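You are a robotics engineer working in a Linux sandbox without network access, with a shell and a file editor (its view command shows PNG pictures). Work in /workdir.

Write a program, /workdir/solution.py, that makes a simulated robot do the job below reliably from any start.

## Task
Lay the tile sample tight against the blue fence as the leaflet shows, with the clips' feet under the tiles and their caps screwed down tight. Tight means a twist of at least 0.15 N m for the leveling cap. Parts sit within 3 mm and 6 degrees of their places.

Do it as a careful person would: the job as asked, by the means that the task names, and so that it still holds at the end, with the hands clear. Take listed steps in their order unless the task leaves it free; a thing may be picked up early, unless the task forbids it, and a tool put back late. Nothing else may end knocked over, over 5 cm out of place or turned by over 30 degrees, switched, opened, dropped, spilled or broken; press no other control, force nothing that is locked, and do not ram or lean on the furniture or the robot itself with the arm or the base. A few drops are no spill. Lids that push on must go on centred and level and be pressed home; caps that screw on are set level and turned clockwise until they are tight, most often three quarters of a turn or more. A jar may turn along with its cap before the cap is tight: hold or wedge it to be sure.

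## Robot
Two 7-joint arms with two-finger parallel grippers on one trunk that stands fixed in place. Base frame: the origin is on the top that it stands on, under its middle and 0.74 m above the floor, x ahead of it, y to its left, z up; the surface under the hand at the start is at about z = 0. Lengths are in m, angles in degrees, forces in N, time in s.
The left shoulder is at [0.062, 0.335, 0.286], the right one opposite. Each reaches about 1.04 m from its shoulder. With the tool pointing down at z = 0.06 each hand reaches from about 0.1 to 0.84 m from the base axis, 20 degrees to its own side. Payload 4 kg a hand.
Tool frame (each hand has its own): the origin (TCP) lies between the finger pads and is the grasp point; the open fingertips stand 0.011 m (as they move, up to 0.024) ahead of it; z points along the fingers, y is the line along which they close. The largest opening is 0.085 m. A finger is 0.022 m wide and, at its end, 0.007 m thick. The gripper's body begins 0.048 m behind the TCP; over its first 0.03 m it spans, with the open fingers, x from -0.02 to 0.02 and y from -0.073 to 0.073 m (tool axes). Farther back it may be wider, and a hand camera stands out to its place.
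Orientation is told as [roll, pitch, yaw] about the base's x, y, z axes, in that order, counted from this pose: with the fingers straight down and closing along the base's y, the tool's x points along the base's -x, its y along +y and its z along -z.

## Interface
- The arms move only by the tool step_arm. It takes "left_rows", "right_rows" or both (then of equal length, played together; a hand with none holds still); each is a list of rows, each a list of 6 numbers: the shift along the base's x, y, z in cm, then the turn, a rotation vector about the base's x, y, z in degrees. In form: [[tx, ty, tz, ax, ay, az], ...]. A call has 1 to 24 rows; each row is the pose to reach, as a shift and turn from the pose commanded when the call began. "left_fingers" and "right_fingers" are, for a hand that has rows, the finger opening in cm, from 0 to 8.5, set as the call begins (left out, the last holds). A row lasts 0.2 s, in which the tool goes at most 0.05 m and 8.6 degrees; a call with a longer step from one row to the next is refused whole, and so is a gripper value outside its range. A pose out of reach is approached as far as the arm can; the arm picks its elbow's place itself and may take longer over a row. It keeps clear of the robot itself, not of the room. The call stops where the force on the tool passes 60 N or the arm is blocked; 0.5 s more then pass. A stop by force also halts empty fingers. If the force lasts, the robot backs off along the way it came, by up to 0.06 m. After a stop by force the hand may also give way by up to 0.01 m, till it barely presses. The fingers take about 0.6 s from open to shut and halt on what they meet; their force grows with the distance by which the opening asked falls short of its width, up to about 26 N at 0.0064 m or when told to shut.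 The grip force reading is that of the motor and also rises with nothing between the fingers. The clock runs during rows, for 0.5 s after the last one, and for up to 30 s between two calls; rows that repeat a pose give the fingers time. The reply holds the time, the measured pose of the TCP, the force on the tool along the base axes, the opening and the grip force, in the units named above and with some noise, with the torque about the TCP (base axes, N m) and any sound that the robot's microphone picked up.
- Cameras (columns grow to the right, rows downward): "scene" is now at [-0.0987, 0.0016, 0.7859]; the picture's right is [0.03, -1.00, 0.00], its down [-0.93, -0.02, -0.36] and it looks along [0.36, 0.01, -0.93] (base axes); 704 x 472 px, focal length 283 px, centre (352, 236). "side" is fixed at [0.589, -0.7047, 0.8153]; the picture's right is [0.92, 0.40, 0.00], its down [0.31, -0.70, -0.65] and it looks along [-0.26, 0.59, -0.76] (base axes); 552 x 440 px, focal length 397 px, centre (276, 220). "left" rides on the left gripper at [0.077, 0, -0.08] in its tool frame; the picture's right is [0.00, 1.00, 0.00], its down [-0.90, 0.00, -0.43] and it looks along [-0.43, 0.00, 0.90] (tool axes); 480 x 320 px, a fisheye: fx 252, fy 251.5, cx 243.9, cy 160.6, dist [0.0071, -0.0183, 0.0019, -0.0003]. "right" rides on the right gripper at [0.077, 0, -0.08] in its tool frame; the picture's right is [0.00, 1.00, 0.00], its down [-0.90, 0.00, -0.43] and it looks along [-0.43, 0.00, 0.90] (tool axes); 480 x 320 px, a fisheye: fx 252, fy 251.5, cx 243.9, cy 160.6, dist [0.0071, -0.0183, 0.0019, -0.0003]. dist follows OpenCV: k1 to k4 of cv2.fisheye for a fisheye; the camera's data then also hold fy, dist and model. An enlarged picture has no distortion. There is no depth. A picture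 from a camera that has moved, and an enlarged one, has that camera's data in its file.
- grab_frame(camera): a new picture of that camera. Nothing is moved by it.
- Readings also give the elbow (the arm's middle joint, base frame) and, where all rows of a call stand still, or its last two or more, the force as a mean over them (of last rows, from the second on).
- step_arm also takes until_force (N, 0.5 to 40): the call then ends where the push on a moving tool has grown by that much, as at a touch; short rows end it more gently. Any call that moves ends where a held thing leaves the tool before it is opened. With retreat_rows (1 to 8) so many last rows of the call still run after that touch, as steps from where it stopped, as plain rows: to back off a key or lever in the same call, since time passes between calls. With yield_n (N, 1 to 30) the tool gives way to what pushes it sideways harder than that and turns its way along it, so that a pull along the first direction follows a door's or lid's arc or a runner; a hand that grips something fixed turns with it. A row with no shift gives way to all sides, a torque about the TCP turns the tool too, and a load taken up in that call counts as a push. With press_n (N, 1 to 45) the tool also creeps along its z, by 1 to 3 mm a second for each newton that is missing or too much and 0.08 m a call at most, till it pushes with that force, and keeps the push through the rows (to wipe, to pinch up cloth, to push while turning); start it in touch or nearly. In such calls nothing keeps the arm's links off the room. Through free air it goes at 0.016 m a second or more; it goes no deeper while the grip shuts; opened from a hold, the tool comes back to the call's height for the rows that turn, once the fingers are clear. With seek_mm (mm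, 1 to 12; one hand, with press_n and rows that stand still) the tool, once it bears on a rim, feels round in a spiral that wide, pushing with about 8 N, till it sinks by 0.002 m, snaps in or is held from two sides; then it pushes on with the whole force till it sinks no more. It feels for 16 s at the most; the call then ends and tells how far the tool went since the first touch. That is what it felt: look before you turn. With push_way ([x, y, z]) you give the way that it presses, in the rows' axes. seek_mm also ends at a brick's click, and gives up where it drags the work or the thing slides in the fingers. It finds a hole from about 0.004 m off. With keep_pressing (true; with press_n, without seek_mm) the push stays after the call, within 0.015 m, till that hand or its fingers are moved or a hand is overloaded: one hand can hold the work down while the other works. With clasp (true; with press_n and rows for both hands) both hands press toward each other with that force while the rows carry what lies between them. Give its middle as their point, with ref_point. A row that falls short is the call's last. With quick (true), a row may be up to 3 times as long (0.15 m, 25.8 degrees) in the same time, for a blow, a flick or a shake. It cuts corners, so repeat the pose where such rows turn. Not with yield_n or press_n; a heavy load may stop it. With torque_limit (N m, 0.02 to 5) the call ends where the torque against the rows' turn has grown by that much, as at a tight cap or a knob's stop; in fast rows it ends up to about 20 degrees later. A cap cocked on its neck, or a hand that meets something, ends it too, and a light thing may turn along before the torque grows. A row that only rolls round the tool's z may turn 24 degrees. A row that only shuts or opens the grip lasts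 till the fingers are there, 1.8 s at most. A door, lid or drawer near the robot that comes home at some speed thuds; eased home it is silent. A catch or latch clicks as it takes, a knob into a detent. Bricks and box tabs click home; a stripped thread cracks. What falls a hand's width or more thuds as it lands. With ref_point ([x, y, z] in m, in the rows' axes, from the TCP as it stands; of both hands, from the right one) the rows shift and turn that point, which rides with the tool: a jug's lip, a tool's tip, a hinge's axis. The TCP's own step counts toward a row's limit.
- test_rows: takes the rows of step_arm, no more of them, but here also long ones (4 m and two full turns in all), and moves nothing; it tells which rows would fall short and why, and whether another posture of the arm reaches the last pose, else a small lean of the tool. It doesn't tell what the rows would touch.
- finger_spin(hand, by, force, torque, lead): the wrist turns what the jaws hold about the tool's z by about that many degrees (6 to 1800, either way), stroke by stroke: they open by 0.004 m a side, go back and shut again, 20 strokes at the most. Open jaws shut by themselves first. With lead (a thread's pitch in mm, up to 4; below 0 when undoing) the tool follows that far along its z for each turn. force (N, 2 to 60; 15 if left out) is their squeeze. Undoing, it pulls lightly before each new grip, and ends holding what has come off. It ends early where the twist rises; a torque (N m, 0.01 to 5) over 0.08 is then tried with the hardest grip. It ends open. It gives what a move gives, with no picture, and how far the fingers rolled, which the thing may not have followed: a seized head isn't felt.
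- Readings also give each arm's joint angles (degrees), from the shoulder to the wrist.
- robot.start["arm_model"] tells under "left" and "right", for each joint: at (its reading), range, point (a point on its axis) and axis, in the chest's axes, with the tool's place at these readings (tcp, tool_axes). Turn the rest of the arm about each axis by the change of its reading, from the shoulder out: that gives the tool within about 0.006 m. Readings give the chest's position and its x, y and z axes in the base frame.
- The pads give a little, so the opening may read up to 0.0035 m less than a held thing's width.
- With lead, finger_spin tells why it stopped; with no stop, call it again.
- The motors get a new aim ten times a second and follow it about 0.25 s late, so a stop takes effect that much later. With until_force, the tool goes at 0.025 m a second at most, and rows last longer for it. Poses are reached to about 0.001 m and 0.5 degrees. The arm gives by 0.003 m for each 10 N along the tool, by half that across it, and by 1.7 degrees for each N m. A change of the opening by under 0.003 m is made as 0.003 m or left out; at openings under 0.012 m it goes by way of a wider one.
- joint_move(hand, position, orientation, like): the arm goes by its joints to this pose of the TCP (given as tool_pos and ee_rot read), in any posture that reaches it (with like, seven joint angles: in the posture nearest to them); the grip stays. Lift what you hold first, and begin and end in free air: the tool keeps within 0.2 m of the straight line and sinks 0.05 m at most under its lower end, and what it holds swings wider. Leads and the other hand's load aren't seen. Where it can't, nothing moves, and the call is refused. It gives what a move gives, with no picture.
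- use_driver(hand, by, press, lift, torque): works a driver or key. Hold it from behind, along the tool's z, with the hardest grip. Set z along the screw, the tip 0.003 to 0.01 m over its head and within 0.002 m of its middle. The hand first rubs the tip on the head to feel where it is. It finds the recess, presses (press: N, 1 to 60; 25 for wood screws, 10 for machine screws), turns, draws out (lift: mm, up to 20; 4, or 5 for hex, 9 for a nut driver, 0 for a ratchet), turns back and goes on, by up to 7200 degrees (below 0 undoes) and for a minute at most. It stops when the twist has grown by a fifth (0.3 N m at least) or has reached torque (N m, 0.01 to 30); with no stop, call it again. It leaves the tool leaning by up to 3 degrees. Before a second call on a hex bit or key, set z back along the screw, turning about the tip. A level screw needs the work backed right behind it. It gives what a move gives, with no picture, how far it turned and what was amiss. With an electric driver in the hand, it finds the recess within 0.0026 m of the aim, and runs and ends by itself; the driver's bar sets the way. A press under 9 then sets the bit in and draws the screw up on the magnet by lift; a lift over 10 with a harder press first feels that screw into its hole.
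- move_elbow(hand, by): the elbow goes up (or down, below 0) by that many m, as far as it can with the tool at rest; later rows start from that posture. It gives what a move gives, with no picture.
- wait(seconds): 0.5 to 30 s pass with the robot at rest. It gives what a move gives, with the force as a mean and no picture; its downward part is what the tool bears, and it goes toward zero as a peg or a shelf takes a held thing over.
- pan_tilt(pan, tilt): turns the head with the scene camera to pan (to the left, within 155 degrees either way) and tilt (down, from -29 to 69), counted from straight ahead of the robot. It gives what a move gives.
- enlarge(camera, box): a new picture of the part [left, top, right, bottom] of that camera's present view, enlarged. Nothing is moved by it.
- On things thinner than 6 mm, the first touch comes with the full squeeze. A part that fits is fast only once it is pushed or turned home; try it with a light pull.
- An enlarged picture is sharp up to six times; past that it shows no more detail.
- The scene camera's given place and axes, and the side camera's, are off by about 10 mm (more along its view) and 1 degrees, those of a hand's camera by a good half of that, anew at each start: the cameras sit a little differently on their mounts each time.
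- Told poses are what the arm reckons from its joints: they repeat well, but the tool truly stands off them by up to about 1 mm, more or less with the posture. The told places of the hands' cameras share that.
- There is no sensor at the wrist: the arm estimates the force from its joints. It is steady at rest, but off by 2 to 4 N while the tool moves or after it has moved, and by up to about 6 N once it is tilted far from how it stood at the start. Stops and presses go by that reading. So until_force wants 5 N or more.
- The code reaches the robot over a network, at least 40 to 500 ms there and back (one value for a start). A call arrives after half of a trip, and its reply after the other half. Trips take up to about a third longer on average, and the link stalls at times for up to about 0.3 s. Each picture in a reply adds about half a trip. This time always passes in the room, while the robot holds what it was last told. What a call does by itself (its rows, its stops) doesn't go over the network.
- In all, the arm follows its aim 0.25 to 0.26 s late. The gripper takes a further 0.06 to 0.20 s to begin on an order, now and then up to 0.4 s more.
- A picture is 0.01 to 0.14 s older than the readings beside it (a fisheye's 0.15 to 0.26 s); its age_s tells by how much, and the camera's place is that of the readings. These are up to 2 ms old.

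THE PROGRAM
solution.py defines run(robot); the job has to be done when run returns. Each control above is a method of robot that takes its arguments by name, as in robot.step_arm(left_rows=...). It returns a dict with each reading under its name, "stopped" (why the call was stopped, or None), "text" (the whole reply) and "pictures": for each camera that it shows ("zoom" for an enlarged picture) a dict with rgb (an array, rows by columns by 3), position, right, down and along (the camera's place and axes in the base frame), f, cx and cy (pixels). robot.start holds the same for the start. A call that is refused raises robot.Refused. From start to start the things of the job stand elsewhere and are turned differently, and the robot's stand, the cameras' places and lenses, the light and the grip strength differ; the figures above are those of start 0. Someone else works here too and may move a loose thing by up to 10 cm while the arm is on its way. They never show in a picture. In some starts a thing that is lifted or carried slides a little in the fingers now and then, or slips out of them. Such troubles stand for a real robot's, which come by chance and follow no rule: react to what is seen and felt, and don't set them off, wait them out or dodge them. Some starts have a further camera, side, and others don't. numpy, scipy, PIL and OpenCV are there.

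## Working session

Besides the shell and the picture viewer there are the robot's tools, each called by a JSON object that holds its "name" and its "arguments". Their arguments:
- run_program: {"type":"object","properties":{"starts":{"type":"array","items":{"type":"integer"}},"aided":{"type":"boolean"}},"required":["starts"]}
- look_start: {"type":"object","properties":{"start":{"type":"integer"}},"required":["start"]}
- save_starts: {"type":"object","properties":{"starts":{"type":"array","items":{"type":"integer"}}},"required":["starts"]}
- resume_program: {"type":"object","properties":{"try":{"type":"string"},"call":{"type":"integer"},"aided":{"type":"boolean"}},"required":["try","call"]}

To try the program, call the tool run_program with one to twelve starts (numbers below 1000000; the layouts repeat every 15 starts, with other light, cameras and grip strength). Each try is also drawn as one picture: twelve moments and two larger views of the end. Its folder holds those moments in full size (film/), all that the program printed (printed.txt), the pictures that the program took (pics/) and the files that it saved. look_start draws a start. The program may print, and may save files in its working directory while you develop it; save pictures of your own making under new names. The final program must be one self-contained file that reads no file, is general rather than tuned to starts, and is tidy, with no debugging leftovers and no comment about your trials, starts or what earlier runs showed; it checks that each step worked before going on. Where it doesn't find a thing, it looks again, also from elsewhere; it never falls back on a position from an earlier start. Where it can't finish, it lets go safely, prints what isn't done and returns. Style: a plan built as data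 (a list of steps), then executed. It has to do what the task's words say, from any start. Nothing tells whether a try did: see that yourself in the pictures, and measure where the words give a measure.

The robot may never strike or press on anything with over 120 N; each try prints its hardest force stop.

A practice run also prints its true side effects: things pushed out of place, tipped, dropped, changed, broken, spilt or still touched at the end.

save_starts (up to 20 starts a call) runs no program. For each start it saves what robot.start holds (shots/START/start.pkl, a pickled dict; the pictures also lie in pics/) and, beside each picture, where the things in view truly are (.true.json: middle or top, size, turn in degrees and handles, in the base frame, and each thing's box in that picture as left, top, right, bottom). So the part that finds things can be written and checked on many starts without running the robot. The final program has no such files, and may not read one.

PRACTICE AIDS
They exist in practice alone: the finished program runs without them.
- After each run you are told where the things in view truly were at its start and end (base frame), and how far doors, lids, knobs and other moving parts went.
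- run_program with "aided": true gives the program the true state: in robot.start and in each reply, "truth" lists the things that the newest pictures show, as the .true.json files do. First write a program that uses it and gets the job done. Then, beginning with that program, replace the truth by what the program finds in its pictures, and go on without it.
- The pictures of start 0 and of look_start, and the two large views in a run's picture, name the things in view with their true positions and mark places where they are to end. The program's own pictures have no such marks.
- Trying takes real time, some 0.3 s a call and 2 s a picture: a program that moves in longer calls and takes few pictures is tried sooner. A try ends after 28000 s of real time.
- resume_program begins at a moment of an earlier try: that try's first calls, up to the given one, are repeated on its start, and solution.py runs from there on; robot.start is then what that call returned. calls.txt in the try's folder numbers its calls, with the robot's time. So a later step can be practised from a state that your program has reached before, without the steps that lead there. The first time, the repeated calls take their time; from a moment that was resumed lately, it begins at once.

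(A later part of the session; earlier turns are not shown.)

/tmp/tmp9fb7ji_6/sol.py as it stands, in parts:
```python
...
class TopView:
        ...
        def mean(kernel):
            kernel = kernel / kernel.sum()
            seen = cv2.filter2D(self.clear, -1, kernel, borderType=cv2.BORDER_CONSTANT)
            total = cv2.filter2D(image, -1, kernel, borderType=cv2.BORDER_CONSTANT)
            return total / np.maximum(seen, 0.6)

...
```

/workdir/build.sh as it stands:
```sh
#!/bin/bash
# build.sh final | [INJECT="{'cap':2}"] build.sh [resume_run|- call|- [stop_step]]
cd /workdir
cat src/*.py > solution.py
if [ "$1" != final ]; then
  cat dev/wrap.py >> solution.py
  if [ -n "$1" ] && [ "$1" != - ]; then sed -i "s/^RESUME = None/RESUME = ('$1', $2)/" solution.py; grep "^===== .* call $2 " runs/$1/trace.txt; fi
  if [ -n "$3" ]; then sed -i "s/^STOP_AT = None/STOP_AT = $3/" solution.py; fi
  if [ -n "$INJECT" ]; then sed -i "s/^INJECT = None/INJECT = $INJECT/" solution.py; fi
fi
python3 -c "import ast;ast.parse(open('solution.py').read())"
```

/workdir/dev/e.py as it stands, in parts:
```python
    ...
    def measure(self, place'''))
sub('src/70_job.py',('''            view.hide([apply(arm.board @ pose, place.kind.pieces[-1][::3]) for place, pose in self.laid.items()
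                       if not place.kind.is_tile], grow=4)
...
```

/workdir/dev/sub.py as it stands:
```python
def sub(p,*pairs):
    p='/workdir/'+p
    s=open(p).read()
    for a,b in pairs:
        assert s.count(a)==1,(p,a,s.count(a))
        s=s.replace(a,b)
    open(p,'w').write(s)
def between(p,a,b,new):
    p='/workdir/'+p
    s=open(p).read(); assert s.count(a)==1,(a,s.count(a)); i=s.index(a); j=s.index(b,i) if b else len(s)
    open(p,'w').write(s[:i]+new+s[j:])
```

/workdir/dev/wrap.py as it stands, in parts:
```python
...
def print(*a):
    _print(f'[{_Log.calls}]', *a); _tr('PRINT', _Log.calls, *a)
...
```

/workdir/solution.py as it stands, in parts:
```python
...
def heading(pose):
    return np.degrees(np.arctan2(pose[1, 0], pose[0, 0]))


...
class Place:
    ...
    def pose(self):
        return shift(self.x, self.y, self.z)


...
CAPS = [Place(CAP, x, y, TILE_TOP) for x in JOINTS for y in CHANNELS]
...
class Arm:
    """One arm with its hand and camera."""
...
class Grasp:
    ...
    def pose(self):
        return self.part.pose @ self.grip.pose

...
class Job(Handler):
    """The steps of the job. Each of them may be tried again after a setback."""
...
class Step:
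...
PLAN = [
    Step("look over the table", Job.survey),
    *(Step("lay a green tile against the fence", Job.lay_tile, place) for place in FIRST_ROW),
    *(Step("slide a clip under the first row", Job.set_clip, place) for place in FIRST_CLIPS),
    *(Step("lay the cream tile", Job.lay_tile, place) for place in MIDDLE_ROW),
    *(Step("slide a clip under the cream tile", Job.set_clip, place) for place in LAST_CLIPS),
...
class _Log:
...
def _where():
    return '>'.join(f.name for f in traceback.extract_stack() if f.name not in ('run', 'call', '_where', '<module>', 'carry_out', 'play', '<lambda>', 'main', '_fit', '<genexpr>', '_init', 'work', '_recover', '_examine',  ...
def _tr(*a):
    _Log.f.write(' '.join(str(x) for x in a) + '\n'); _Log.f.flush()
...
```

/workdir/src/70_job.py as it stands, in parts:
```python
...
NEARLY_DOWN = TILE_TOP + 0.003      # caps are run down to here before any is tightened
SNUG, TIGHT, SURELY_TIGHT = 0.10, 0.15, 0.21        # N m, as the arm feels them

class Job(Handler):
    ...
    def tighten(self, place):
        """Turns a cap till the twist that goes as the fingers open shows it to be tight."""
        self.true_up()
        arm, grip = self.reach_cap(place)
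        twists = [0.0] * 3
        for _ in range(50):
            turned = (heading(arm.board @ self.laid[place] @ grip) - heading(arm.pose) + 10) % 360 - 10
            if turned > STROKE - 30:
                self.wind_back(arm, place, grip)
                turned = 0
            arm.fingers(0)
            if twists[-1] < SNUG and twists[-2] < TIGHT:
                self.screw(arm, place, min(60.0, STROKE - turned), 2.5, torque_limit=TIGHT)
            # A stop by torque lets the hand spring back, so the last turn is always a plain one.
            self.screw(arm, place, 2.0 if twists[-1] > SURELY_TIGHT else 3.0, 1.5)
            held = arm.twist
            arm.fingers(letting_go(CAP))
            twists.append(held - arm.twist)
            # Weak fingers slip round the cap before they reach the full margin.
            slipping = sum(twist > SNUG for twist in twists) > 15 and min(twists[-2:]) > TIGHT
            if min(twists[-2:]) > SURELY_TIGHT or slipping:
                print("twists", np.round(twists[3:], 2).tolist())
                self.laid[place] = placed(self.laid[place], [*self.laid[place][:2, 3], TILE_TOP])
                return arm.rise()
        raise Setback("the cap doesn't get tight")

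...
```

```bash
cd /workdir && grep "===== step 14" runs/030_start7/trace.txt && cat > dev/exp4.py <<'E'

_fing0 = Arm.fingers
def _fingers(arm, gap):
    w = _where()
    if 'tighten' in w and gap > 0:
        held = arm.twist; g = arm.gap
        def tru():
            r = arm.robot.grab_frame(camera=arm.side); T = r.get('truth') or []
            c = [min((t for t in T if t['name'] == n), key=lambda t: np.linalg.norm(np.array(t['centre'][:2]) - arm.pose[:2, 3]), default=None) for n in ('leveling cap', 'leveling clip')]
            return [(t['yaw'], t['centre'][2]) if t and np.linalg.norm(np.array(t['centre'][:2]) - arm.pose[:2, 3]) < .01 else None for t in c], r.get(arm.side + '_finger_force')
        a = tru(); _fing0(arm, gap); b = tru()
        _tr('TW', _Log.calls, f'hand {heading(arm.pose):.1f} gap {g} held {held} after {arm.twist} drop {held - arm.twist:.2f}', a, b[0])
    else: _fing0(arm, gap)
Arm.fingers = _fingers
PLAN[-1:] = [PLAN[-1]] + [Step("again", Job.tighten, place) for place in CAPS]
E
C=$(grep "===== step 14" runs/030_start7/trace.txt | sed -E 's/.* call ([0-9]+) .*/\1/'); echo $C; ./build.sh 030_start7 $C; cat dev/exp4.py >> solution.py
```

```text
===== step 14 screw a cap tight call 482 t 866 real 811
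482
===== step 14 screw a cap tight call 482 t 866 real 811
```

{"name": "resume_program", "arguments": {"try": "030_start7", "call": 482, "aided": true}}

```text
start 7: the program ran to its end; ended at 1853 s after 739 calls; force stops 0; side effects: none; picture: runs/031_start7/film.png
truly, at the start (base frame, m): short green floor tile middle [0.191, 0.423, 0.005], turned -151.0 degrees; short green floor tile middle [0.174, 0.581, 0.005], turned -151.0 degrees; short green floor tile middle [0.343, 0.401, 0.005], turned -89.0 degrees; short green floor tile middle [0.295, 0.572, 0.005], turned -101.0 degrees; long cream floor tile middle [0.501, 0.53, 0.005], turned 109.0 degrees; leveling clip middle [0.141, -0.085, 0.023], turned 15.0 degrees; leveling clip middle [0.13, -0.187, 0.023], turned 95.0 degrees; leveling clip middle [0.31, -0.273, 0.023], turned 146.0 degrees; leveling clip middle [0.246, -0.156, 0.023], turned 94.0 degrees; leveling cap middle [0.192, -0.088, 0.014], turned -90.0 degrees; leveling cap middle [0.373, -0.112, 0.014], turned -2.0 degrees; leveling cap middle [0.326, -0.198, 0.014], turned -54.0 degrees; leveling cap middle [0.239, -0.397, 0.014], turned -96.0 degrees; tile leaflet middle [0.569, 0.131, 0.133], turned -75.0 degrees
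truly, at the end (base frame, m): short green floor tile middle [0.257, 0.088, 0.02], turned 89.0 degrees; short green floor tile middle [0.257, 0.213, 0.02], turned 90.0 degrees; short green floor tile middle [0.363, 0.087, 0.02], turned 90.0 degrees; short green floor tile middle [0.363, 0.212, 0.02], turned -90.0 degrees; long cream floor tile middle [0.31, 0.15, 0.02], turned -90.0 degrees; leveling clip middle [0.337, 0.213, 0.036], turned 89.0 degrees; leveling clip middle [0.284, 0.213, 0.036], turned 88.0 degrees; leveling clip middle [0.283, 0.088, 0.036], turned -93.0 degrees; leveling clip middle [0.337, 0.087, 0.036], turned 88.0 degrees; leveling cap middle [0.337, 0.213, 0.039], turned 0.0 degrees; leveling cap middle [0.337, 0.087, 0.039], turned 66.0 degrees; leveling cap middle [0.284, 0.213, 0.039], turned 139.0 degrees; leveling cap middle [0.283, 0.088, 0.039], turned 92.0 degrees; tile leaflet middle [0.569, 0.131, 0.133], turned -75.0 degrees
[735] twists [0.01, 0.03, -0.05, -0.02, 0.08, 0.03, 0.03, -0.01, 0.01, 0.06, 0.03, 0.02, -0.07, 0.0, 0.01, 0.02, 0.02, 0.07, 0.02, 0.12, 0.03, 0.02, 0.2, 0.08, 0.03, 0.01, 0.02, 0.02, 0.13, 0.01, 0.03, 0.03, 0.16, 0.15, 0.28, 0.2, 0.15, 0.36, 0.25]
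[873] twists [0.03, -0.02, 0.02, 0.03, 0.03, 0.03, 0.0, 0.03, 0.02, 0.02, 0.02, 0.03, 0.01, -0.02, 0.02, 0.0, 0.0, 0.09, 0.34, 0.23]
[971] twists [0.02, 0.02, 0.01, 0.02, 0.01, 0.02, 0.05, 0.11, 0.21, 0.2, 0.18, 0.14, 0.12, 0.1, 0.26, 0.27]
[1083] twists [-0.1, -0.01, 0.01, 0.02, 0.03, 0.02, 0.03, 0.03, 0.05, -0.02, 0.03, 0.25, 0.08, 0.18, 0.21, 0.27]
[1134] twists [0.37, 0.25]
[1154] twists [0.41, 0.34]
[1190] twists [0.34, 0.32]
[1220] twists [0.3, 0.2, 0.33, 0.37]
[1221] The sample is laid and its caps are tight.
calls 1221 sim 1852.6 real 1651
```

```bash
cd /workdir; grep -E "^TW|=====" runs/031_start7/trace.txt | cut -c1-150
```

```text
===== step 14 screw a cap tight call 482 t 0 real 0
TW 512 hand 32.1 gap 0.0274 held 0.05 after 0.04 drop 0.01 ([(15.0, 0.047), (89.0, 0.035)], None) [(17.0, 0.046), (90.0, 0.035)]
TW 518 hand -10.2 gap 0.0266 held 0.16 after 0.13 drop 0.03 ([(-26.0, 0.046), (89.0, 0.035)], None) [(-25.0, 0.046), (90.0, 0.035)]
TW 524 hand -73.2 gap 0.0266 held 0.07 after 0.12 drop -0.05 ([(-88.0, 0.046), (89.0, 0.035)], None) [(-87.0, 0.046), (90.0, 0.035)]
TW 530 hand -136.2 gap 0.0266 held -0.03 after -0.01 drop -0.02 ([(-149.0, 0.045), (89.0, 0.035)], None) [(-148.0, 0.045), (90.0, 0.035)]
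TW 537 hand 32.0 gap 0.0266 held 0.15 after 0.07 drop 0.08 ([(149.0, 0.045), (89.0, 0.035)], None) [(150.0, 0.045), (90.0, 0.035)]
TW 543 hand 2.5 gap 0.0266 held 0.02 after -0.01 drop 0.03 ([(119.0, 0.045), (88.0, 0.035)], None) [(121.0, 0.045), (90.0, 0.035)]
TW 549 hand -8.1 gap 0.0266 held 0.06 after 0.03 drop 0.03 ([(110.0, 0.045), (88.0, 0.035)], None) [(112.0, 0.045), (90.0, 0.035)]
TW 555 hand -41.8 gap 0.0266 held 0.18 after 0.19 drop -0.01 ([(78.0, 0.044), (88.0, 0.035)], None) [(79.0, 0.044), (89.0, 0.035)]
TW 561 hand -104.6 gap 0.0266 held 0.04 after 0.03 drop 0.01 ([(16.0, 0.044), (88.0, 0.035)], None) [(17.0, 0.044), (89.0, 0.035)]
TW 567 hand -138.1 gap 0.0274 held 0.13 after 0.07 drop 0.06 ([(-16.0, 0.044), (88.0, 0.036)], None) [(-16.0, 0.044), (89.0, 0.035)]
TW 574 hand 67.2 gap 0.0259 held 0.06 after 0.03 drop 0.03 ([(-43.0, 0.044), (88.0, 0.035)], None) [(-41.0, 0.044), (89.0, 0.035)]
TW 580 hand 6.3 gap 0.0255 held 0.11 after 0.09 drop 0.02 ([(-102.0, 0.043), (88.0, 0.035)], None) [(-101.0, 0.043), (89.0, 0.035)]
TW 586 hand -56.7 gap 0.0255 held 0.1 after 0.17 drop -0.07 ([(-164.0, 0.043), (88.0, 0.035)], None) [(-162.0, 0.043), (90.0, 0.035)]
TW 592 hand -119.4 gap 0.0259 held 0.14 after 0.14 drop 0.00 ([(136.0, 0.042), (88.0, 0.035)], None) [(136.0, 0.042), (89.0, 0.035)]
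TW 599 hand 88.1 gap 0.0263 held 0.06 after 0.05 drop 0.01 ([(130.0, 0.042), (88.0, 0.035)], None) [(131.0, 0.042), (89.0, 0.035)]
TW 605 hand 72.6 gap 0.0263 held 0.07 after 0.05 drop 0.02 ([(116.0, 0.042), (88.0, 0.035)], None) [(117.0, 0.042), (89.0, 0.035)]
TW 611 hand 57.8 gap 0.0263 held 0.08 after 0.06 drop 0.02 ([(103.0, 0.042), (88.0, 0.035)], None) [(104.0, 0.042), (89.0, 0.035)]
TW 617 hand -5.4 gap 0.0266 held 0.16 after 0.09 drop 0.07 ([(41.0, 0.042), (88.0, 0.035)], None) [(41.0, 0.042), (89.0, 0.035)]
TW 623 hand -17.5 gap 0.0266 held 0.33 after 0.31 drop 0.02 ([(29.0, 0.042), (88.0, 0.035)], None) [(30.0, 0.042), (89.0, 0.035)]
TW 629 hand -80.6 gap 0.0266 held -0.01 after -0.13 drop 0.12 ([(-33.0, 0.041), (88.0, 0.035)], None) [(-30.0, 0.041), (90.0, 0.035)]
TW 634 hand -83.6 gap 0.0266 held -0.05 after -0.08 drop 0.03 ([(-34.0, 0.041), (89.0, 0.035)], None) [(-32.0, 0.041), (90.0, 0.035)]
TW 640 hand -92.3 gap 0.0274 held 0.18 after 0.16 drop 0.02 ([(-41.0, 0.041), (89.0, 0.035)], None) [(-41.0, 0.041), (90.0, 0.035)]
TW 646 hand -137.9 gap 0.0266 held 0.26 after 0.06 drop 0.20 ([(-86.0, 0.041), (88.0, 0.035)], None) [(-86.0, 0.041), (89.0, 0.035)]
TW 652 hand 92.1 gap 0.0255 held 0.13 after 0.05 drop 0.08 ([(-88.0, 0.041), (88.0, 0.035)], None) [(-87.0, 0.041), (89.0, 0.035)]
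TW 657 hand 89.0 gap 0.0255 held 0.05 after 0.02 drop 0.03 ([(-90.0, 0.041), (88.0, 0.035)], None) [(-89.0, 0.041), (89.0, 0.035)]
TW 663 hand 83.5 gap 0.0259 held 0.12 after 0.11 drop 0.01 ([(-94.0, 0.041), (88.0, 0.035)], None) [(-93.0, 0.041), (89.0, 0.035)]
TW 669 hand 73.5 gap 0.0259 held 0.06 after 0.04 drop 0.02 ([(-103.0, 0.041), (88.0, 0.035)], None) [(-102.0, 0.041), (89.0, 0.035)]
TW 675 hand 54.0 gap 0.0259 held 0.2 after 0.18 drop 0.02 ([(-122.0, 0.041), (88.0, 0.035)], None) [(-121.0, 0.041), (88.0, 0.035)]
TW 681 hand -9.2 gap 0.0263 held 0.17 after 0.04 drop 0.13 ([(176.0, 0.04), (88.0, 0.035)], None) [(176.0, 0.04), (89.0, 0.035)]
TW 686 hand -12.0 gap 0.0263 held 0.07 after 0.06 drop 0.01 ([(173.0, 0.04), (87.0, 0.035)], None) [(175.0, 0.04), (88.0, 0.035)]
TW 692 hand -72.9 gap 0.0263 held 0.11 after 0.08 drop 0.03 ([(114.0, 0.04), (87.0, 0.035)], None) [(115.0, 0.04), (89.0, 0.035)]
TW 698 hand -136.1 gap 0.0263 held 0.03 after 0.0 drop 0.03 ([(52.0, 0.04), (88.0, 0.036)], None) [(52.0, 0.039), (89.0, 0.035)]
TW 705 hand 51.2 gap 0.0259 held 0.18 after 0.02 drop 0.16 ([(13.0, 0.039), (89.0, 0.036)], None) [(13.0, 0.039), (89.0, 0.036)]
TW 710 hand 48.2 gap 0.0259 held 0.17 after 0.02 drop 0.15 ([(10.0, 0.039), (89.0, 0.036)], None) [(10.0, 0.039), (89.0, 0.036)]
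TW 715 hand 44.8 gap 0.0259 held 0.24 after -0.04 drop 0.28 ([(7.0, 0.039), (89.0, 0.036)], None) [(7.0, 0.039), (89.0, 0.036)]
TW 720 hand 42.8 gap 0.0259 held 0.28 after 0.08 drop 0.20 ([(6.0, 0.039), (89.0, 0.036)], None) [(5.0, 0.039), (89.0, 0.036)]
TW 725 hand 40.1 gap 0.0255 held 0.17 after 0.02 drop 0.15 ([(3.0, 0.039), (89.0, 0.036)], None) [(3.0, 0.039), (89.0, 0.036)]
TW 730 hand 36.9 gap 0.0255 held 0.47 after 0.11 drop 0.36 ([(1.0, 0.039), (88.0, 0.036)], None) [(0.0, 0.039), (88.0, 0.036)]
TW 735 hand 34.9 gap 0.0255 held 0.38 after 0.13 drop 0.25 ([(-1.0, 0.039), (88.0, 0.036)], None) [(-1.0, 0.039), (88.0, 0.036)]
===== step 15 screw a cap tight call 736 t 1227 real 552
TW 758 hand 56.7 gap 0.0259 held 0.21 after 0.18 drop 0.03 ([(-121.0, 0.043), (88.0, 0.035)], None) [(-120.0, 0.043), (89.0, 0.035)]
TW 764 hand -6.4 gap 0.0259 held -0.05 after -0.03 drop -0.02 ([(177.0, 0.042), (88.0, 0.035)], None) [(178.0, 0.042), (89.0, 0.035)]
TW 770 hand -16.0 gap 0.0263 held 0.06 after 0.04 drop 0.02 ([(169.0, 0.042), (88.0, 0.035)], None) [(170.0, 0.042), (89.0, 0.035)]
TW 776 hand -43.7 gap 0.0263 held 0.01 after -0.02 drop 0.03 ([(142.0, 0.042), (88.0, 0.035)], None) [(143.0, 0.042), (89.0, 0.035)]
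TW 782 hand -57.2 gap 0.0263 held 0.11 after 0.08 drop 0.03 ([(130.0, 0.042), (88.0, 0.035)], None) [(131.0, 0.042), (89.0, 0.035)]
TW 788 hand -68.9 gap 0.0263 held 0.12 after 0.09 drop 0.03 ([(119.0, 0.042), (88.0, 0.035)], None) [(120.0, 0.042), (89.0, 0.035)]
TW 794 hand -132.3 gap 0.0266 held -0.01 after -0.01 drop 0.00 ([(57.0, 0.041), (89.0, 0.035)], None) [(57.0, 0.041), (90.0, 0.035)]
TW 801 hand 61.4 gap 0.0266 held 0.12 after 0.09 drop 0.03 ([(49.0, 0.041), (88.0, 0.035)], None) [(50.0, 0.041), (89.0, 0.035)]
TW 807 hand -1.4 gap 0.0266 held 0.08 after 0.06 drop 0.02 ([(-13.0, 0.041), (88.0, 0.035)], None) [(-12.0, 0.041), (89.0, 0.035)]
TW 813 hand -21.6 gap 0.0266 held 0.07 after 0.05 drop 0.02 ([(-32.0, 0.041), (88.0, 0.035)], None) [(-31.0, 0.041), (89.0, 0.035)]
TW 819 hand -29.9 gap 0.0266 held -0.01 after -0.03 drop 0.02 ([(-40.0, 0.041), (88.0, 0.035)], None) [(-39.0, 0.041), (89.0, 0.035)]
TW 825 hand -40.1 gap 0.0263 held 0.18 after 0.15 drop 0.03 ([(-49.0, 0.041), (88.0, 0.035)], None) [(-48.0, 0.041), (89.0, 0.035)]
TW 831 hand -103.3 gap 0.0263 held 0.24 after 0.23 drop 0.01 ([(-111.0, 0.04), (88.0, 0.035)], None) [(-110.0, 0.04), (89.0, 0.035)]
TW 837 hand -162.8 gap 0.0259 held 0.05 after 0.07 drop -0.02 ([(-165.0, 0.04), (89.0, 0.035)], None) [(-165.0, 0.04), (90.0, 0.035)]
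TW 844 hand 35.4 gap 0.0266 held 0.18 after 0.16 drop 0.02 ([(160.0, 0.04), (88.0, 0.035)], None) [(161.0, 0.039), (89.0, 0.035)]
TW 850 hand -27.8 gap 0.0266 held -0.05 after -0.05 drop 0.00 ([(98.0, 0.039), (89.0, 0.036)], None) [(99.0, 0.039), (89.0, 0.036)]
TW 856 hand -36.5 gap 0.0266 held 0.05 after 0.05 drop 0.00 ([(90.0, 0.039), (88.0, 0.036)], None) [(90.0, 0.039), (88.0, 0.036)]
TW 862 hand -45.0 gap 0.0266 held 0.21 after 0.12 drop 0.09 ([(82.0, 0.039), (88.0, 0.036)], None) [(82.0, 0.039), (88.0, 0.036)]
TW 868 hand -71.7 gap 0.0259 held 0.33 after -0.01 drop 0.34 ([(71.0, 0.039), (87.0, 0.036)], None) [(71.0, 0.039), (87.0, 0.036)]
TW 873 hand -73.6 gap 0.0255 held 0.3 after 0.07 drop 0.23 ([(70.0, 0.039), (87.0, 0.036)], None) [(70.0, 0.039), (87.0, 0.036)]
===== step 16 screw a cap tight call 874 t 1411 real 876
TW 888 hand 82.3 gap 0.0255 held 0.3 after 0.28 drop 0.02 ([(81.0, 0.041), (88.0, 0.035)], None) [(82.0, 0.041), (89.0, 0.035)]
TW 894 hand 19.3 gap 0.0255 held -0.03 after -0.05 drop 0.02 ([(19.0, 0.041), (87.0, 0.035)], None) [(19.0, 0.041), (87.0, 0.035)]
TW 900 hand 13.8 gap 0.0255 held 0.17 after 0.16 drop 0.01 ([(13.0, 0.04), (88.0, 0.035)], None) [(13.0, 0.04), (88.0, 0.035)]
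TW 906 hand -49.3 gap 0.0255 held 0.05 after 0.03 drop 0.02 ([(-50.0, 0.04), (87.0, 0.035)], None) [(-49.0, 0.04), (87.0, 0.035)]
TW 912 hand -81.5 gap 0.0255 held 0.14 after 0.13 drop 0.01 ([(-81.0, 0.04), (87.0, 0.035)], None) [(-81.0, 0.04), (87.0, 0.035)]
TW 918 hand -142.6 gap 0.0255 held 0.13 after 0.11 drop 0.02 ([(-142.0, 0.04), (87.0, 0.035)], None) [(-142.0, 0.039), (87.0, 0.035)]
TW 925 hand 27.1 gap 0.0266 held 0.06 after 0.01 drop 0.05 ([(158.0, 0.039), (89.0, 0.036)], None) [(158.0, 0.039), (89.0, 0.036)]
TW 931 hand 19.9 gap 0.0266 held 0.2 after 0.09 drop 0.11 ([(151.0, 0.039), (89.0, 0.036)], None) [(151.0, 0.039), (89.0, 0.036)]
TW 936 hand 16.9 gap 0.0266 held 0.28 after 0.07 drop 0.21 ([(148.0, 0.039), (89.0, 0.036)], None) [(148.0, 0.039), (89.0, 0.036)]
TW 941 hand 15.1 gap 0.0266 held 0.22 after 0.02 drop 0.20 ([(146.0, 0.039), (89.0, 0.036)], None) [(146.0, 0.039), (89.0, 0.036)]
TW 946 hand 11.8 gap 0.0266 held 0.15 after -0.03 drop 0.18 ([(145.0, 0.039), (89.0, 0.036)], None) [(145.0, 0.039), (89.0, 0.036)]
TW 951 hand 8.9 gap 0.0263 held 0.23 after 0.09 drop 0.14 ([(145.0, 0.039), (88.0, 0.036)], None) [(145.0, 0.039), (88.0, 0.036)]
TW 956 hand 6.1 gap 0.0263 held 0.39 after 0.27 drop 0.12 ([(144.0, 0.039), (88.0, 0.036)], None) [(145.0, 0.039), (88.0, 0.036)]
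TW 961 hand 2.6 gap 0.0259 held 0.33 after 0.23 drop 0.10 ([(144.0, 0.039), (88.0, 0.036)], None) [(144.0, 0.039), (88.0, 0.036)]
TW 966 hand 0.0 gap 0.0259 held 0.38 after 0.12 drop 0.26 ([(142.0, 0.039), (88.0, 0.036)], None) [(142.0, 0.039), (88.0, 0.036)]
TW 971 hand -2.2 gap 0.0259 held 0.27 after 0.0 drop 0.27 ([(141.0, 0.039), (88.0, 0.036)], None) [(141.0, 0.039), (88.0, 0.036)]
===== step 17 screw a cap tight call 972 t 1530 real 1112
TW 995 hand 7.0 gap 0.0266 held 0.04 after 0.14 drop -0.10 ([(-148.0, 0.042), (-93.0, 0.035)], None) [(-148.0, 0.042), (-92.0, 0.035)]
TW 1001 hand -55.9 gap 0.0266 held 0.06 after 0.07 drop -0.01 ([(150.0, 0.042), (-93.0, 0.035)], None) [(150.0, 0.042), (-93.0, 0.035)]
TW 1007 hand -119.2 gap 0.0266 held 0.15 after 0.14 drop 0.01 ([(87.0, 0.041), (-93.0, 0.035)], None) [(87.0, 0.041), (-93.0, 0.035)]
TW 1013 hand -162.7 gap 0.0266 held 0.07 after 0.05 drop 0.02 ([(44.0, 0.041), (-93.0, 0.035)], None) [(44.0, 0.041), (-93.0, 0.035)]
TW 1020 hand 60.9 gap 0.0266 held 0.27 after 0.24 drop 0.03 ([(36.0, 0.041), (-93.0, 0.035)], None) [(36.0, 0.041), (-93.0, 0.035)]
TW 1026 hand -2.4 gap 0.0266 held -0.01 after -0.03 drop 0.02 ([(-27.0, 0.041), (-93.0, 0.035)], None) [(-27.0, 0.041), (-93.0, 0.035)]
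TW 1032 hand -17.5 gap 0.0266 held 0.07 after 0.04 drop 0.03 ([(-42.0, 0.04), (-93.0, 0.035)], None) [(-42.0, 0.04), (-93.0, 0.035)]
TW 1038 hand -59.4 gap 0.0266 held 0.24 after 0.21 drop 0.03 ([(-84.0, 0.04), (-94.0, 0.035)], None) [(-83.0, 0.04), (-93.0, 0.035)]
TW 1044 hand -122.3 gap 0.0266 held 0.14 after 0.09 drop 0.05 ([(-146.0, 0.04), (-92.0, 0.036)], None) [(-146.0, 0.04), (-91.0, 0.035)]
TW 1050 hand -163.0 gap 0.0266 held 0.03 after 0.05 drop -0.02 ([(173.0, 0.039), (-91.0, 0.035)], None) [(173.0, 0.039), (-91.0, 0.035)]
TW 1057 hand 55.0 gap 0.0259 held 0.14 after 0.11 drop 0.03 ([(160.0, 0.04), (-93.0, 0.036)], None) [(161.0, 0.039), (-93.0, 0.035)]
TW 1063 hand 0.2 gap 0.0259 held 0.3 after 0.05 drop 0.25 ([(107.0, 0.039), (-94.0, 0.036)], None) [(107.0, 0.039), (-94.0, 0.036)]
TW 1068 hand -1.9 gap 0.0259 held 0.21 after 0.13 drop 0.08 ([(105.0, 0.039), (-94.0, 0.036)], None) [(105.0, 0.039), (-94.0, 0.036)]
TW 1073 hand -5.0 gap 0.0255 held 0.29 after 0.11 drop 0.18 ([(102.0, 0.039), (-94.0, 0.036)], None) [(102.0, 0.039), (-94.0, 0.036)]
TW 1078 hand -7.5 gap 0.0255 held 0.39 after 0.18 drop 0.21 ([(99.0, 0.039), (-94.0, 0.036)], None) [(99.0, 0.039), (-94.0, 0.036)]
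TW 1083 hand -9.5 gap 0.0255 held 0.42 after 0.15 drop 0.27 ([(98.0, 0.039), (-94.0, 0.036)], None) [(98.0, 0.039), (-94.0, 0.036)]
===== step 18 check the sample and clear the hands call 1084 t 1686 real 1402
===== step 19 again call 1102 t 1713 real 1431
TW 1129 hand 91.9 gap 0.0266 held 0.45 after 0.08 drop 0.37 ([(-1.0, 0.039), (88.0, 0.036)], None) [(-1.0, 0.039), (88.0, 0.036)]
TW 1134 hand 90.1 gap 0.0266 held 0.48 after 0.23 drop 0.25 ([(-1.0, 0.039), (88.0, 0.036)], None) [(-1.0, 0.039), (88.0, 0.036)]
===== step 20 again call 1135 t 1756 real 1490
TW 1149 hand 65.3 gap 0.0255 held 0.54 after 0.13 drop 0.41 ([(67.0, 0.039), (88.0, 0.036)], None) [(67.0, 0.039), (88.0, 0.036)]
TW 1154 hand 63.4 gap 0.0255 held 0.55 after 0.21 drop 0.34 ([(65.0, 0.039), (87.0, 0.036)], None) [(65.0, 0.039), (87.0, 0.036)]
===== step 21 again call 1155 t 1778 real 1528
TW 1185 hand 86.8 gap 0.0266 held 0.44 after 0.1 drop 0.34 ([(139.0, 0.039), (88.0, 0.036)], None) [(139.0, 0.039), (88.0, 0.036)]
TW 1190 hand 84.9 gap 0.0266 held 0.47 after 0.15 drop 0.32 ([(139.0, 0.039), (88.0, 0.036)], None) [(139.0, 0.039), (88.0, 0.036)]
===== step 22 again call 1191 t 1821 real 1591
TW 1205 hand 62.1 gap 0.0259 held 0.29 after -0.01 drop 0.30 ([(96.0, 0.039), (-93.0, 0.036)], None) [(96.0, 0.039), (-93.0, 0.036)]
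TW 1210 hand 60.0 gap 0.0259 held 0.28 after 0.08 drop 0.20 ([(95.0, 0.039), (-93.0, 0.036)], None) [(95.0, 0.039), (-93.0, 0.036)]
TW 1215 hand 57.0 gap 0.0255 held 0.35 after 0.02 drop 0.33 ([(93.0, 0.039), (-93.0, 0.036)], None) [(93.0, 0.039), (-93.0, 0.036)]
TW 1220 hand 55.2 gap 0.0255 held 0.47 after 0.1 drop 0.37 ([(92.0, 0.039), (-93.0, 0.036)], None) [(92.0, 0.039), (-93.0, 0.036)]
```

```bash
cd /workdir && python3 - <<'E'
import sys; sys.path.insert(0,'dev')
from sub import *
sub('src/70_job.py',("""            slipping = sum(twist > SNUG for twist in twists) > 15 and min(twists[-2:]) > TIGHT
            if min(twists[-2:]) > SURELY_TIGHT or slipping:
                print("twists", np.round(twists[3:], 2).tolist())
""","""            slipping = sum(twist > SNUG for twist in twists) > 18
            if min(twists[-3:]) > TIGHT and (np.mean(twists[-3:]) > SURELY_TIGHT or slipping):
                print("twists", np.round(twists[3:], 2).tolist())
"""),("0.10, 0.15, 0.21 ","0.10, 0.15, 0.25 "),("for _ in range(50):","for _ in range(70):"))
E
INJECT="{'cap':2,'clip':2,'green tile':2,'cream tile':1}" ./build.sh - - 14
```

```text
(no output)
```

{"name": "run_program", "arguments": {"starts": [0,4,10,11,13,14], "aided": true}}

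```text
start 0: the simulator could not run this start; take another

start 4: the simulator could not run this start; take another

start 10: the simulator could not run this start; take another

start 11: the program ran to its end; ended at 613 s after 374 calls; force stops 0; side effects: none; picture: runs/032_start11/film.png
truly, at the start (base frame, m): short green floor tile middle [0.085, 0.153, 0.005], turned -5.0 degrees; short green floor tile middle [0.201, 0.476, 0.005], turned -52.0 degrees; short green floor tile middle [0.254, 0.307, 0.005], turned -78.0 degrees; short green floor tile middle [0.335, 0.467, 0.005], turned -82.0 degrees; long cream floor tile middle [0.419, 0.428, 0.005], turned -88.0 degrees; leveling clip middle [0.111, -0.164, 0.023], turned 31.0 degrees; leveling clip middle [0.217, -0.23, 0.023], turned 42.0 degrees; leveling clip middle [0.329, -0.303, 0.023], turned -147.0 degrees; leveling clip middle [0.319, -0.386, 0.023], turned -51.0 degrees; leveling cap middle [0.441, -0.116, 0.014], turned -157.0 degrees; leveling cap middle [0.354, -0.244, 0.014], turned -97.0 degrees; leveling cap middle [0.497, -0.208, 0.014], turned -126.0 degrees; leveling cap middle [0.451, -0.414, 0.014], turned -165.0 degrees; tile leaflet middle [0.612, 0.105, 0.133], turned -96.0 degrees
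truly, at the end (base frame, m): short green floor tile middle [0.363, -0.012, 0.02], turned 90.0 degrees; short green floor tile middle [0.201, 0.476, 0.005], turned -52.0 degrees; short green floor tile middle [0.254, 0.307, 0.005], turned -78.0 degrees; short green floor tile middle [0.363, 0.113, 0.02], turned 90.0 degrees; long cream floor tile middle [0.419, 0.428, 0.005], turned -88.0 degrees; leveling clip middle [0.111, -0.164, 0.023], turned 31.0 degrees; leveling clip middle [0.217, -0.23, 0.023], turned 42.0 degrees; leveling clip middle [0.639, -0.578, 0.008], turned 90.0 degrees; leveling clip middle [0.319, -0.386, 0.023], turned -51.0 degrees; leveling cap middle [0.441, -0.116, 0.014], turned -157.0 degrees; leveling cap middle [0.354, -0.244, 0.014], turned -97.0 degrees; leveling cap middle [0.497, -0.208, 0.014], turned -126.0 degrees; leveling cap middle [0.451, -0.414, 0.014], turned -165.0 degrees
[147] Setback in "slide a clip under the first row": the clip slipped out of the fingers.
[370] Giving up: no clip is to be found where a hand can take it.
[370] Not done: lay a green tile against the fence; lay a green tile against the fence; slide a clip under the first row; slide a clip under the first row; lay the cream tile; slide a clip under the cream tile; slide a clip under the cream tile; lay a green tile in the last row; lay a green tile in the last row; put on a cap and run it down; put on a cap and run it down; put on a cap and run it down; put on a cap and run it down; screw a cap tight; screw a cap tight; screw a cap tight; screw a cap tight; check the sample and clear the hands.
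calls 374 sim 612.8 real 606

start 13: the program ran to its end; ended at 1988 s after 1039 calls; force stops 0; side effects: none; picture: runs/032_start13/film.png
truly, at the start (base frame, m): short green floor tile middle [0.46, 0.461, 0.005], turned -159.0 degrees; short green floor tile middle [0.549, 0.615, 0.005], turned 57.0 degrees; short green floor tile middle [0.593, 0.339, 0.005], turned -137.0 degrees; short green floor tile middle [0.685, 0.571, 0.005], turned 80.0 degrees; long cream floor tile middle [0.671, 0.304, 0.005], turned -133.0 degrees; leveling clip middle [0.158, -0.008, 0.023], turned 162.0 degrees; leveling clip middle [0.023, 0.168, 0.023], turned -65.0 degrees; leveling clip middle [0.135, -0.13, 0.023], turned 10.0 degrees; leveling clip middle [-0.066, -0.086, 0.023], turned 127.0 degrees; leveling cap middle [0.171, 0.107, 0.014], turned -27.0 degrees; leveling cap middle [0.257, 0.028, 0.014], turned -50.0 degrees; leveling cap middle [0.278, -0.108, 0.014], turned -16.0 degrees; leveling cap middle [0.181, -0.261, 0.014], turned -3.0 degrees; tile leaflet middle [0.575, -0.021, 0.133], turned -130.0 degrees
truly, at the end (base frame, m): short green floor tile middle [0.314, 0.163, 0.02], turned -135.0 degrees; short green floor tile middle [0.403, 0.251, 0.02], turned 45.0 degrees; short green floor tile middle [0.39, 0.088, 0.02], turned -135.0 degrees; short green floor tile middle [0.478, 0.176, 0.02], turned -135.0 degrees; long cream floor tile middle [0.397, 0.169, 0.02], turned -135.0 degrees; leveling clip middle [0.459, 0.194, 0.035], turned -135.0 degrees; leveling clip middle [0.333, 0.144, 0.035], turned 42.0 degrees; leveling clip middle [0.371, 0.106, 0.035], turned -135.0 degrees; leveling clip middle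 [0.422, 0.232, 0.035], turned 43.0 degrees; leveling cap middle [0.422, 0.232, 0.041], turned 130.0 degrees; leveling cap middle [0.459, 0.194, 0.041], turned 130.0 degrees; leveling cap middle [0.371, 0.106, 0.043], turned -30.0 degrees; leveling cap middle [0.333, 0.144, 0.043], turned -52.0 degrees; tile leaflet middle [0.576, -0.021, 0.133], turned -130.0 degrees; shirt leaflet middle [0.609, -0.819, 0.133], turned 135.0 degrees
[78] Setback in "lay a green tile against the fence": the green tile slipped out of the fingers.
[96] Setback in "lay a green tile against the fence": the green tile is no longer where it was.
[157] Setback in "lay a green tile against the fence": the green tile slipped out of the fingers.
[241] Setback in "slide a clip under the first row": the clip slipped out of the fingers.
[476] Setback in "slide a clip under the first row": the clip slipped out of the fingers.
[784] Setback in "put on a cap and run it down": the cap slipped out of the fingers.
[882] Setback in "put on a cap and run it down": the cap slipped out of the fingers.
calls 1039 sim 1988.2 real 6298

start 14: the program ran to its end; ended at 1298 s after 732 calls; force stops 0; side effects: none; picture: runs/032_start14/film.png
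truly, at the start (base frame, m): short green floor tile middle [0.091, 0.242, 0.005], turned -175.0 degrees; short green floor tile middle [0.127, 0.479, 0.005], turned 87.0 degrees; short green floor tile middle [0.281, 0.404, 0.005], turned -97.0 degrees; short green floor tile middle [0.302, 0.607, 0.005], turned -92.0 degrees; long cream floor tile middle [0.411, 0.475, 0.005], turned -89.0 degrees; leveling clip middle [0.253, -0.066, 0.023], turned 17.0 degrees; leveling clip middle [0.143, -0.058, 0.023], turned 140.0 degrees; leveling clip middle [0.24, -0.154, 0.023], turned -26.0 degrees; leveling clip middle [0.235, -0.346, 0.023], turned 7.0 degrees; leveling cap middle [0.327, -0.045, 0.014], turned -15.0 degrees; leveling cap middle [0.47, -0.138, 0.014], turned 92.0 degrees; leveling cap middle [0.341, -0.228, 0.014], turned 4.0 degrees; leveling cap middle [0.405, -0.306, 0.014], turned -114.0 degrees; tile leaflet middle [0.576, 0.184, 0.133], turned -94.0 degrees
truly, at the end (base frame, m): short green floor tile middle [0.256, 0.088, 0.02], turned -90.0 degrees; short green floor tile middle [0.256, 0.213, 0.02], turned -90.0 degrees; short green floor tile middle [0.363, 0.088, 0.02], turned 90.0 degrees; short green floor tile middle [0.363, 0.213, 0.02], turned 90.0 degrees; long cream floor tile middle [0.311, 0.15, 0.02], turned -90.0 degrees; leveling clip middle [0.337, 0.213, 0.035], turned 90.0 degrees; leveling clip middle [0.337, 0.088, 0.035], turned -90.0 degrees; leveling clip middle [0.284, 0.214, 0.035], turned 90.0 degrees; leveling clip middle [0.284, 0.089, 0.035], turned 90.0 degrees; leveling cap middle [0.337, 0.213, 0.043], turned -23.0 degrees; leveling cap middle [0.337, 0.088, 0.043], turned 87.0 degrees; leveling cap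 middle [0.284, 0.089, 0.041], turned 161.0 degrees; leveling cap middle [0.284, 0.214, 0.041], turned 36.0 degrees; tile leaflet middle [0.576, 0.184, 0.133], turned -94.0 degrees
[112] Setback in "lay a green tile against the fence": the green tile slipped out of the fingers.
[183] Setback in "slide a clip under the first row": the clip slipped out of the fingers.
[253] Setback in "slide a clip under the first row": the clip slipped out of the fingers.
[405] Setback in "lay a green tile in the last row": the green tile slipped out of the fingers.
[491] Setback in "lay a green tile in the last row": the green tile is no longer where it was.
calls 732 sim 1298.3 real 5636
```

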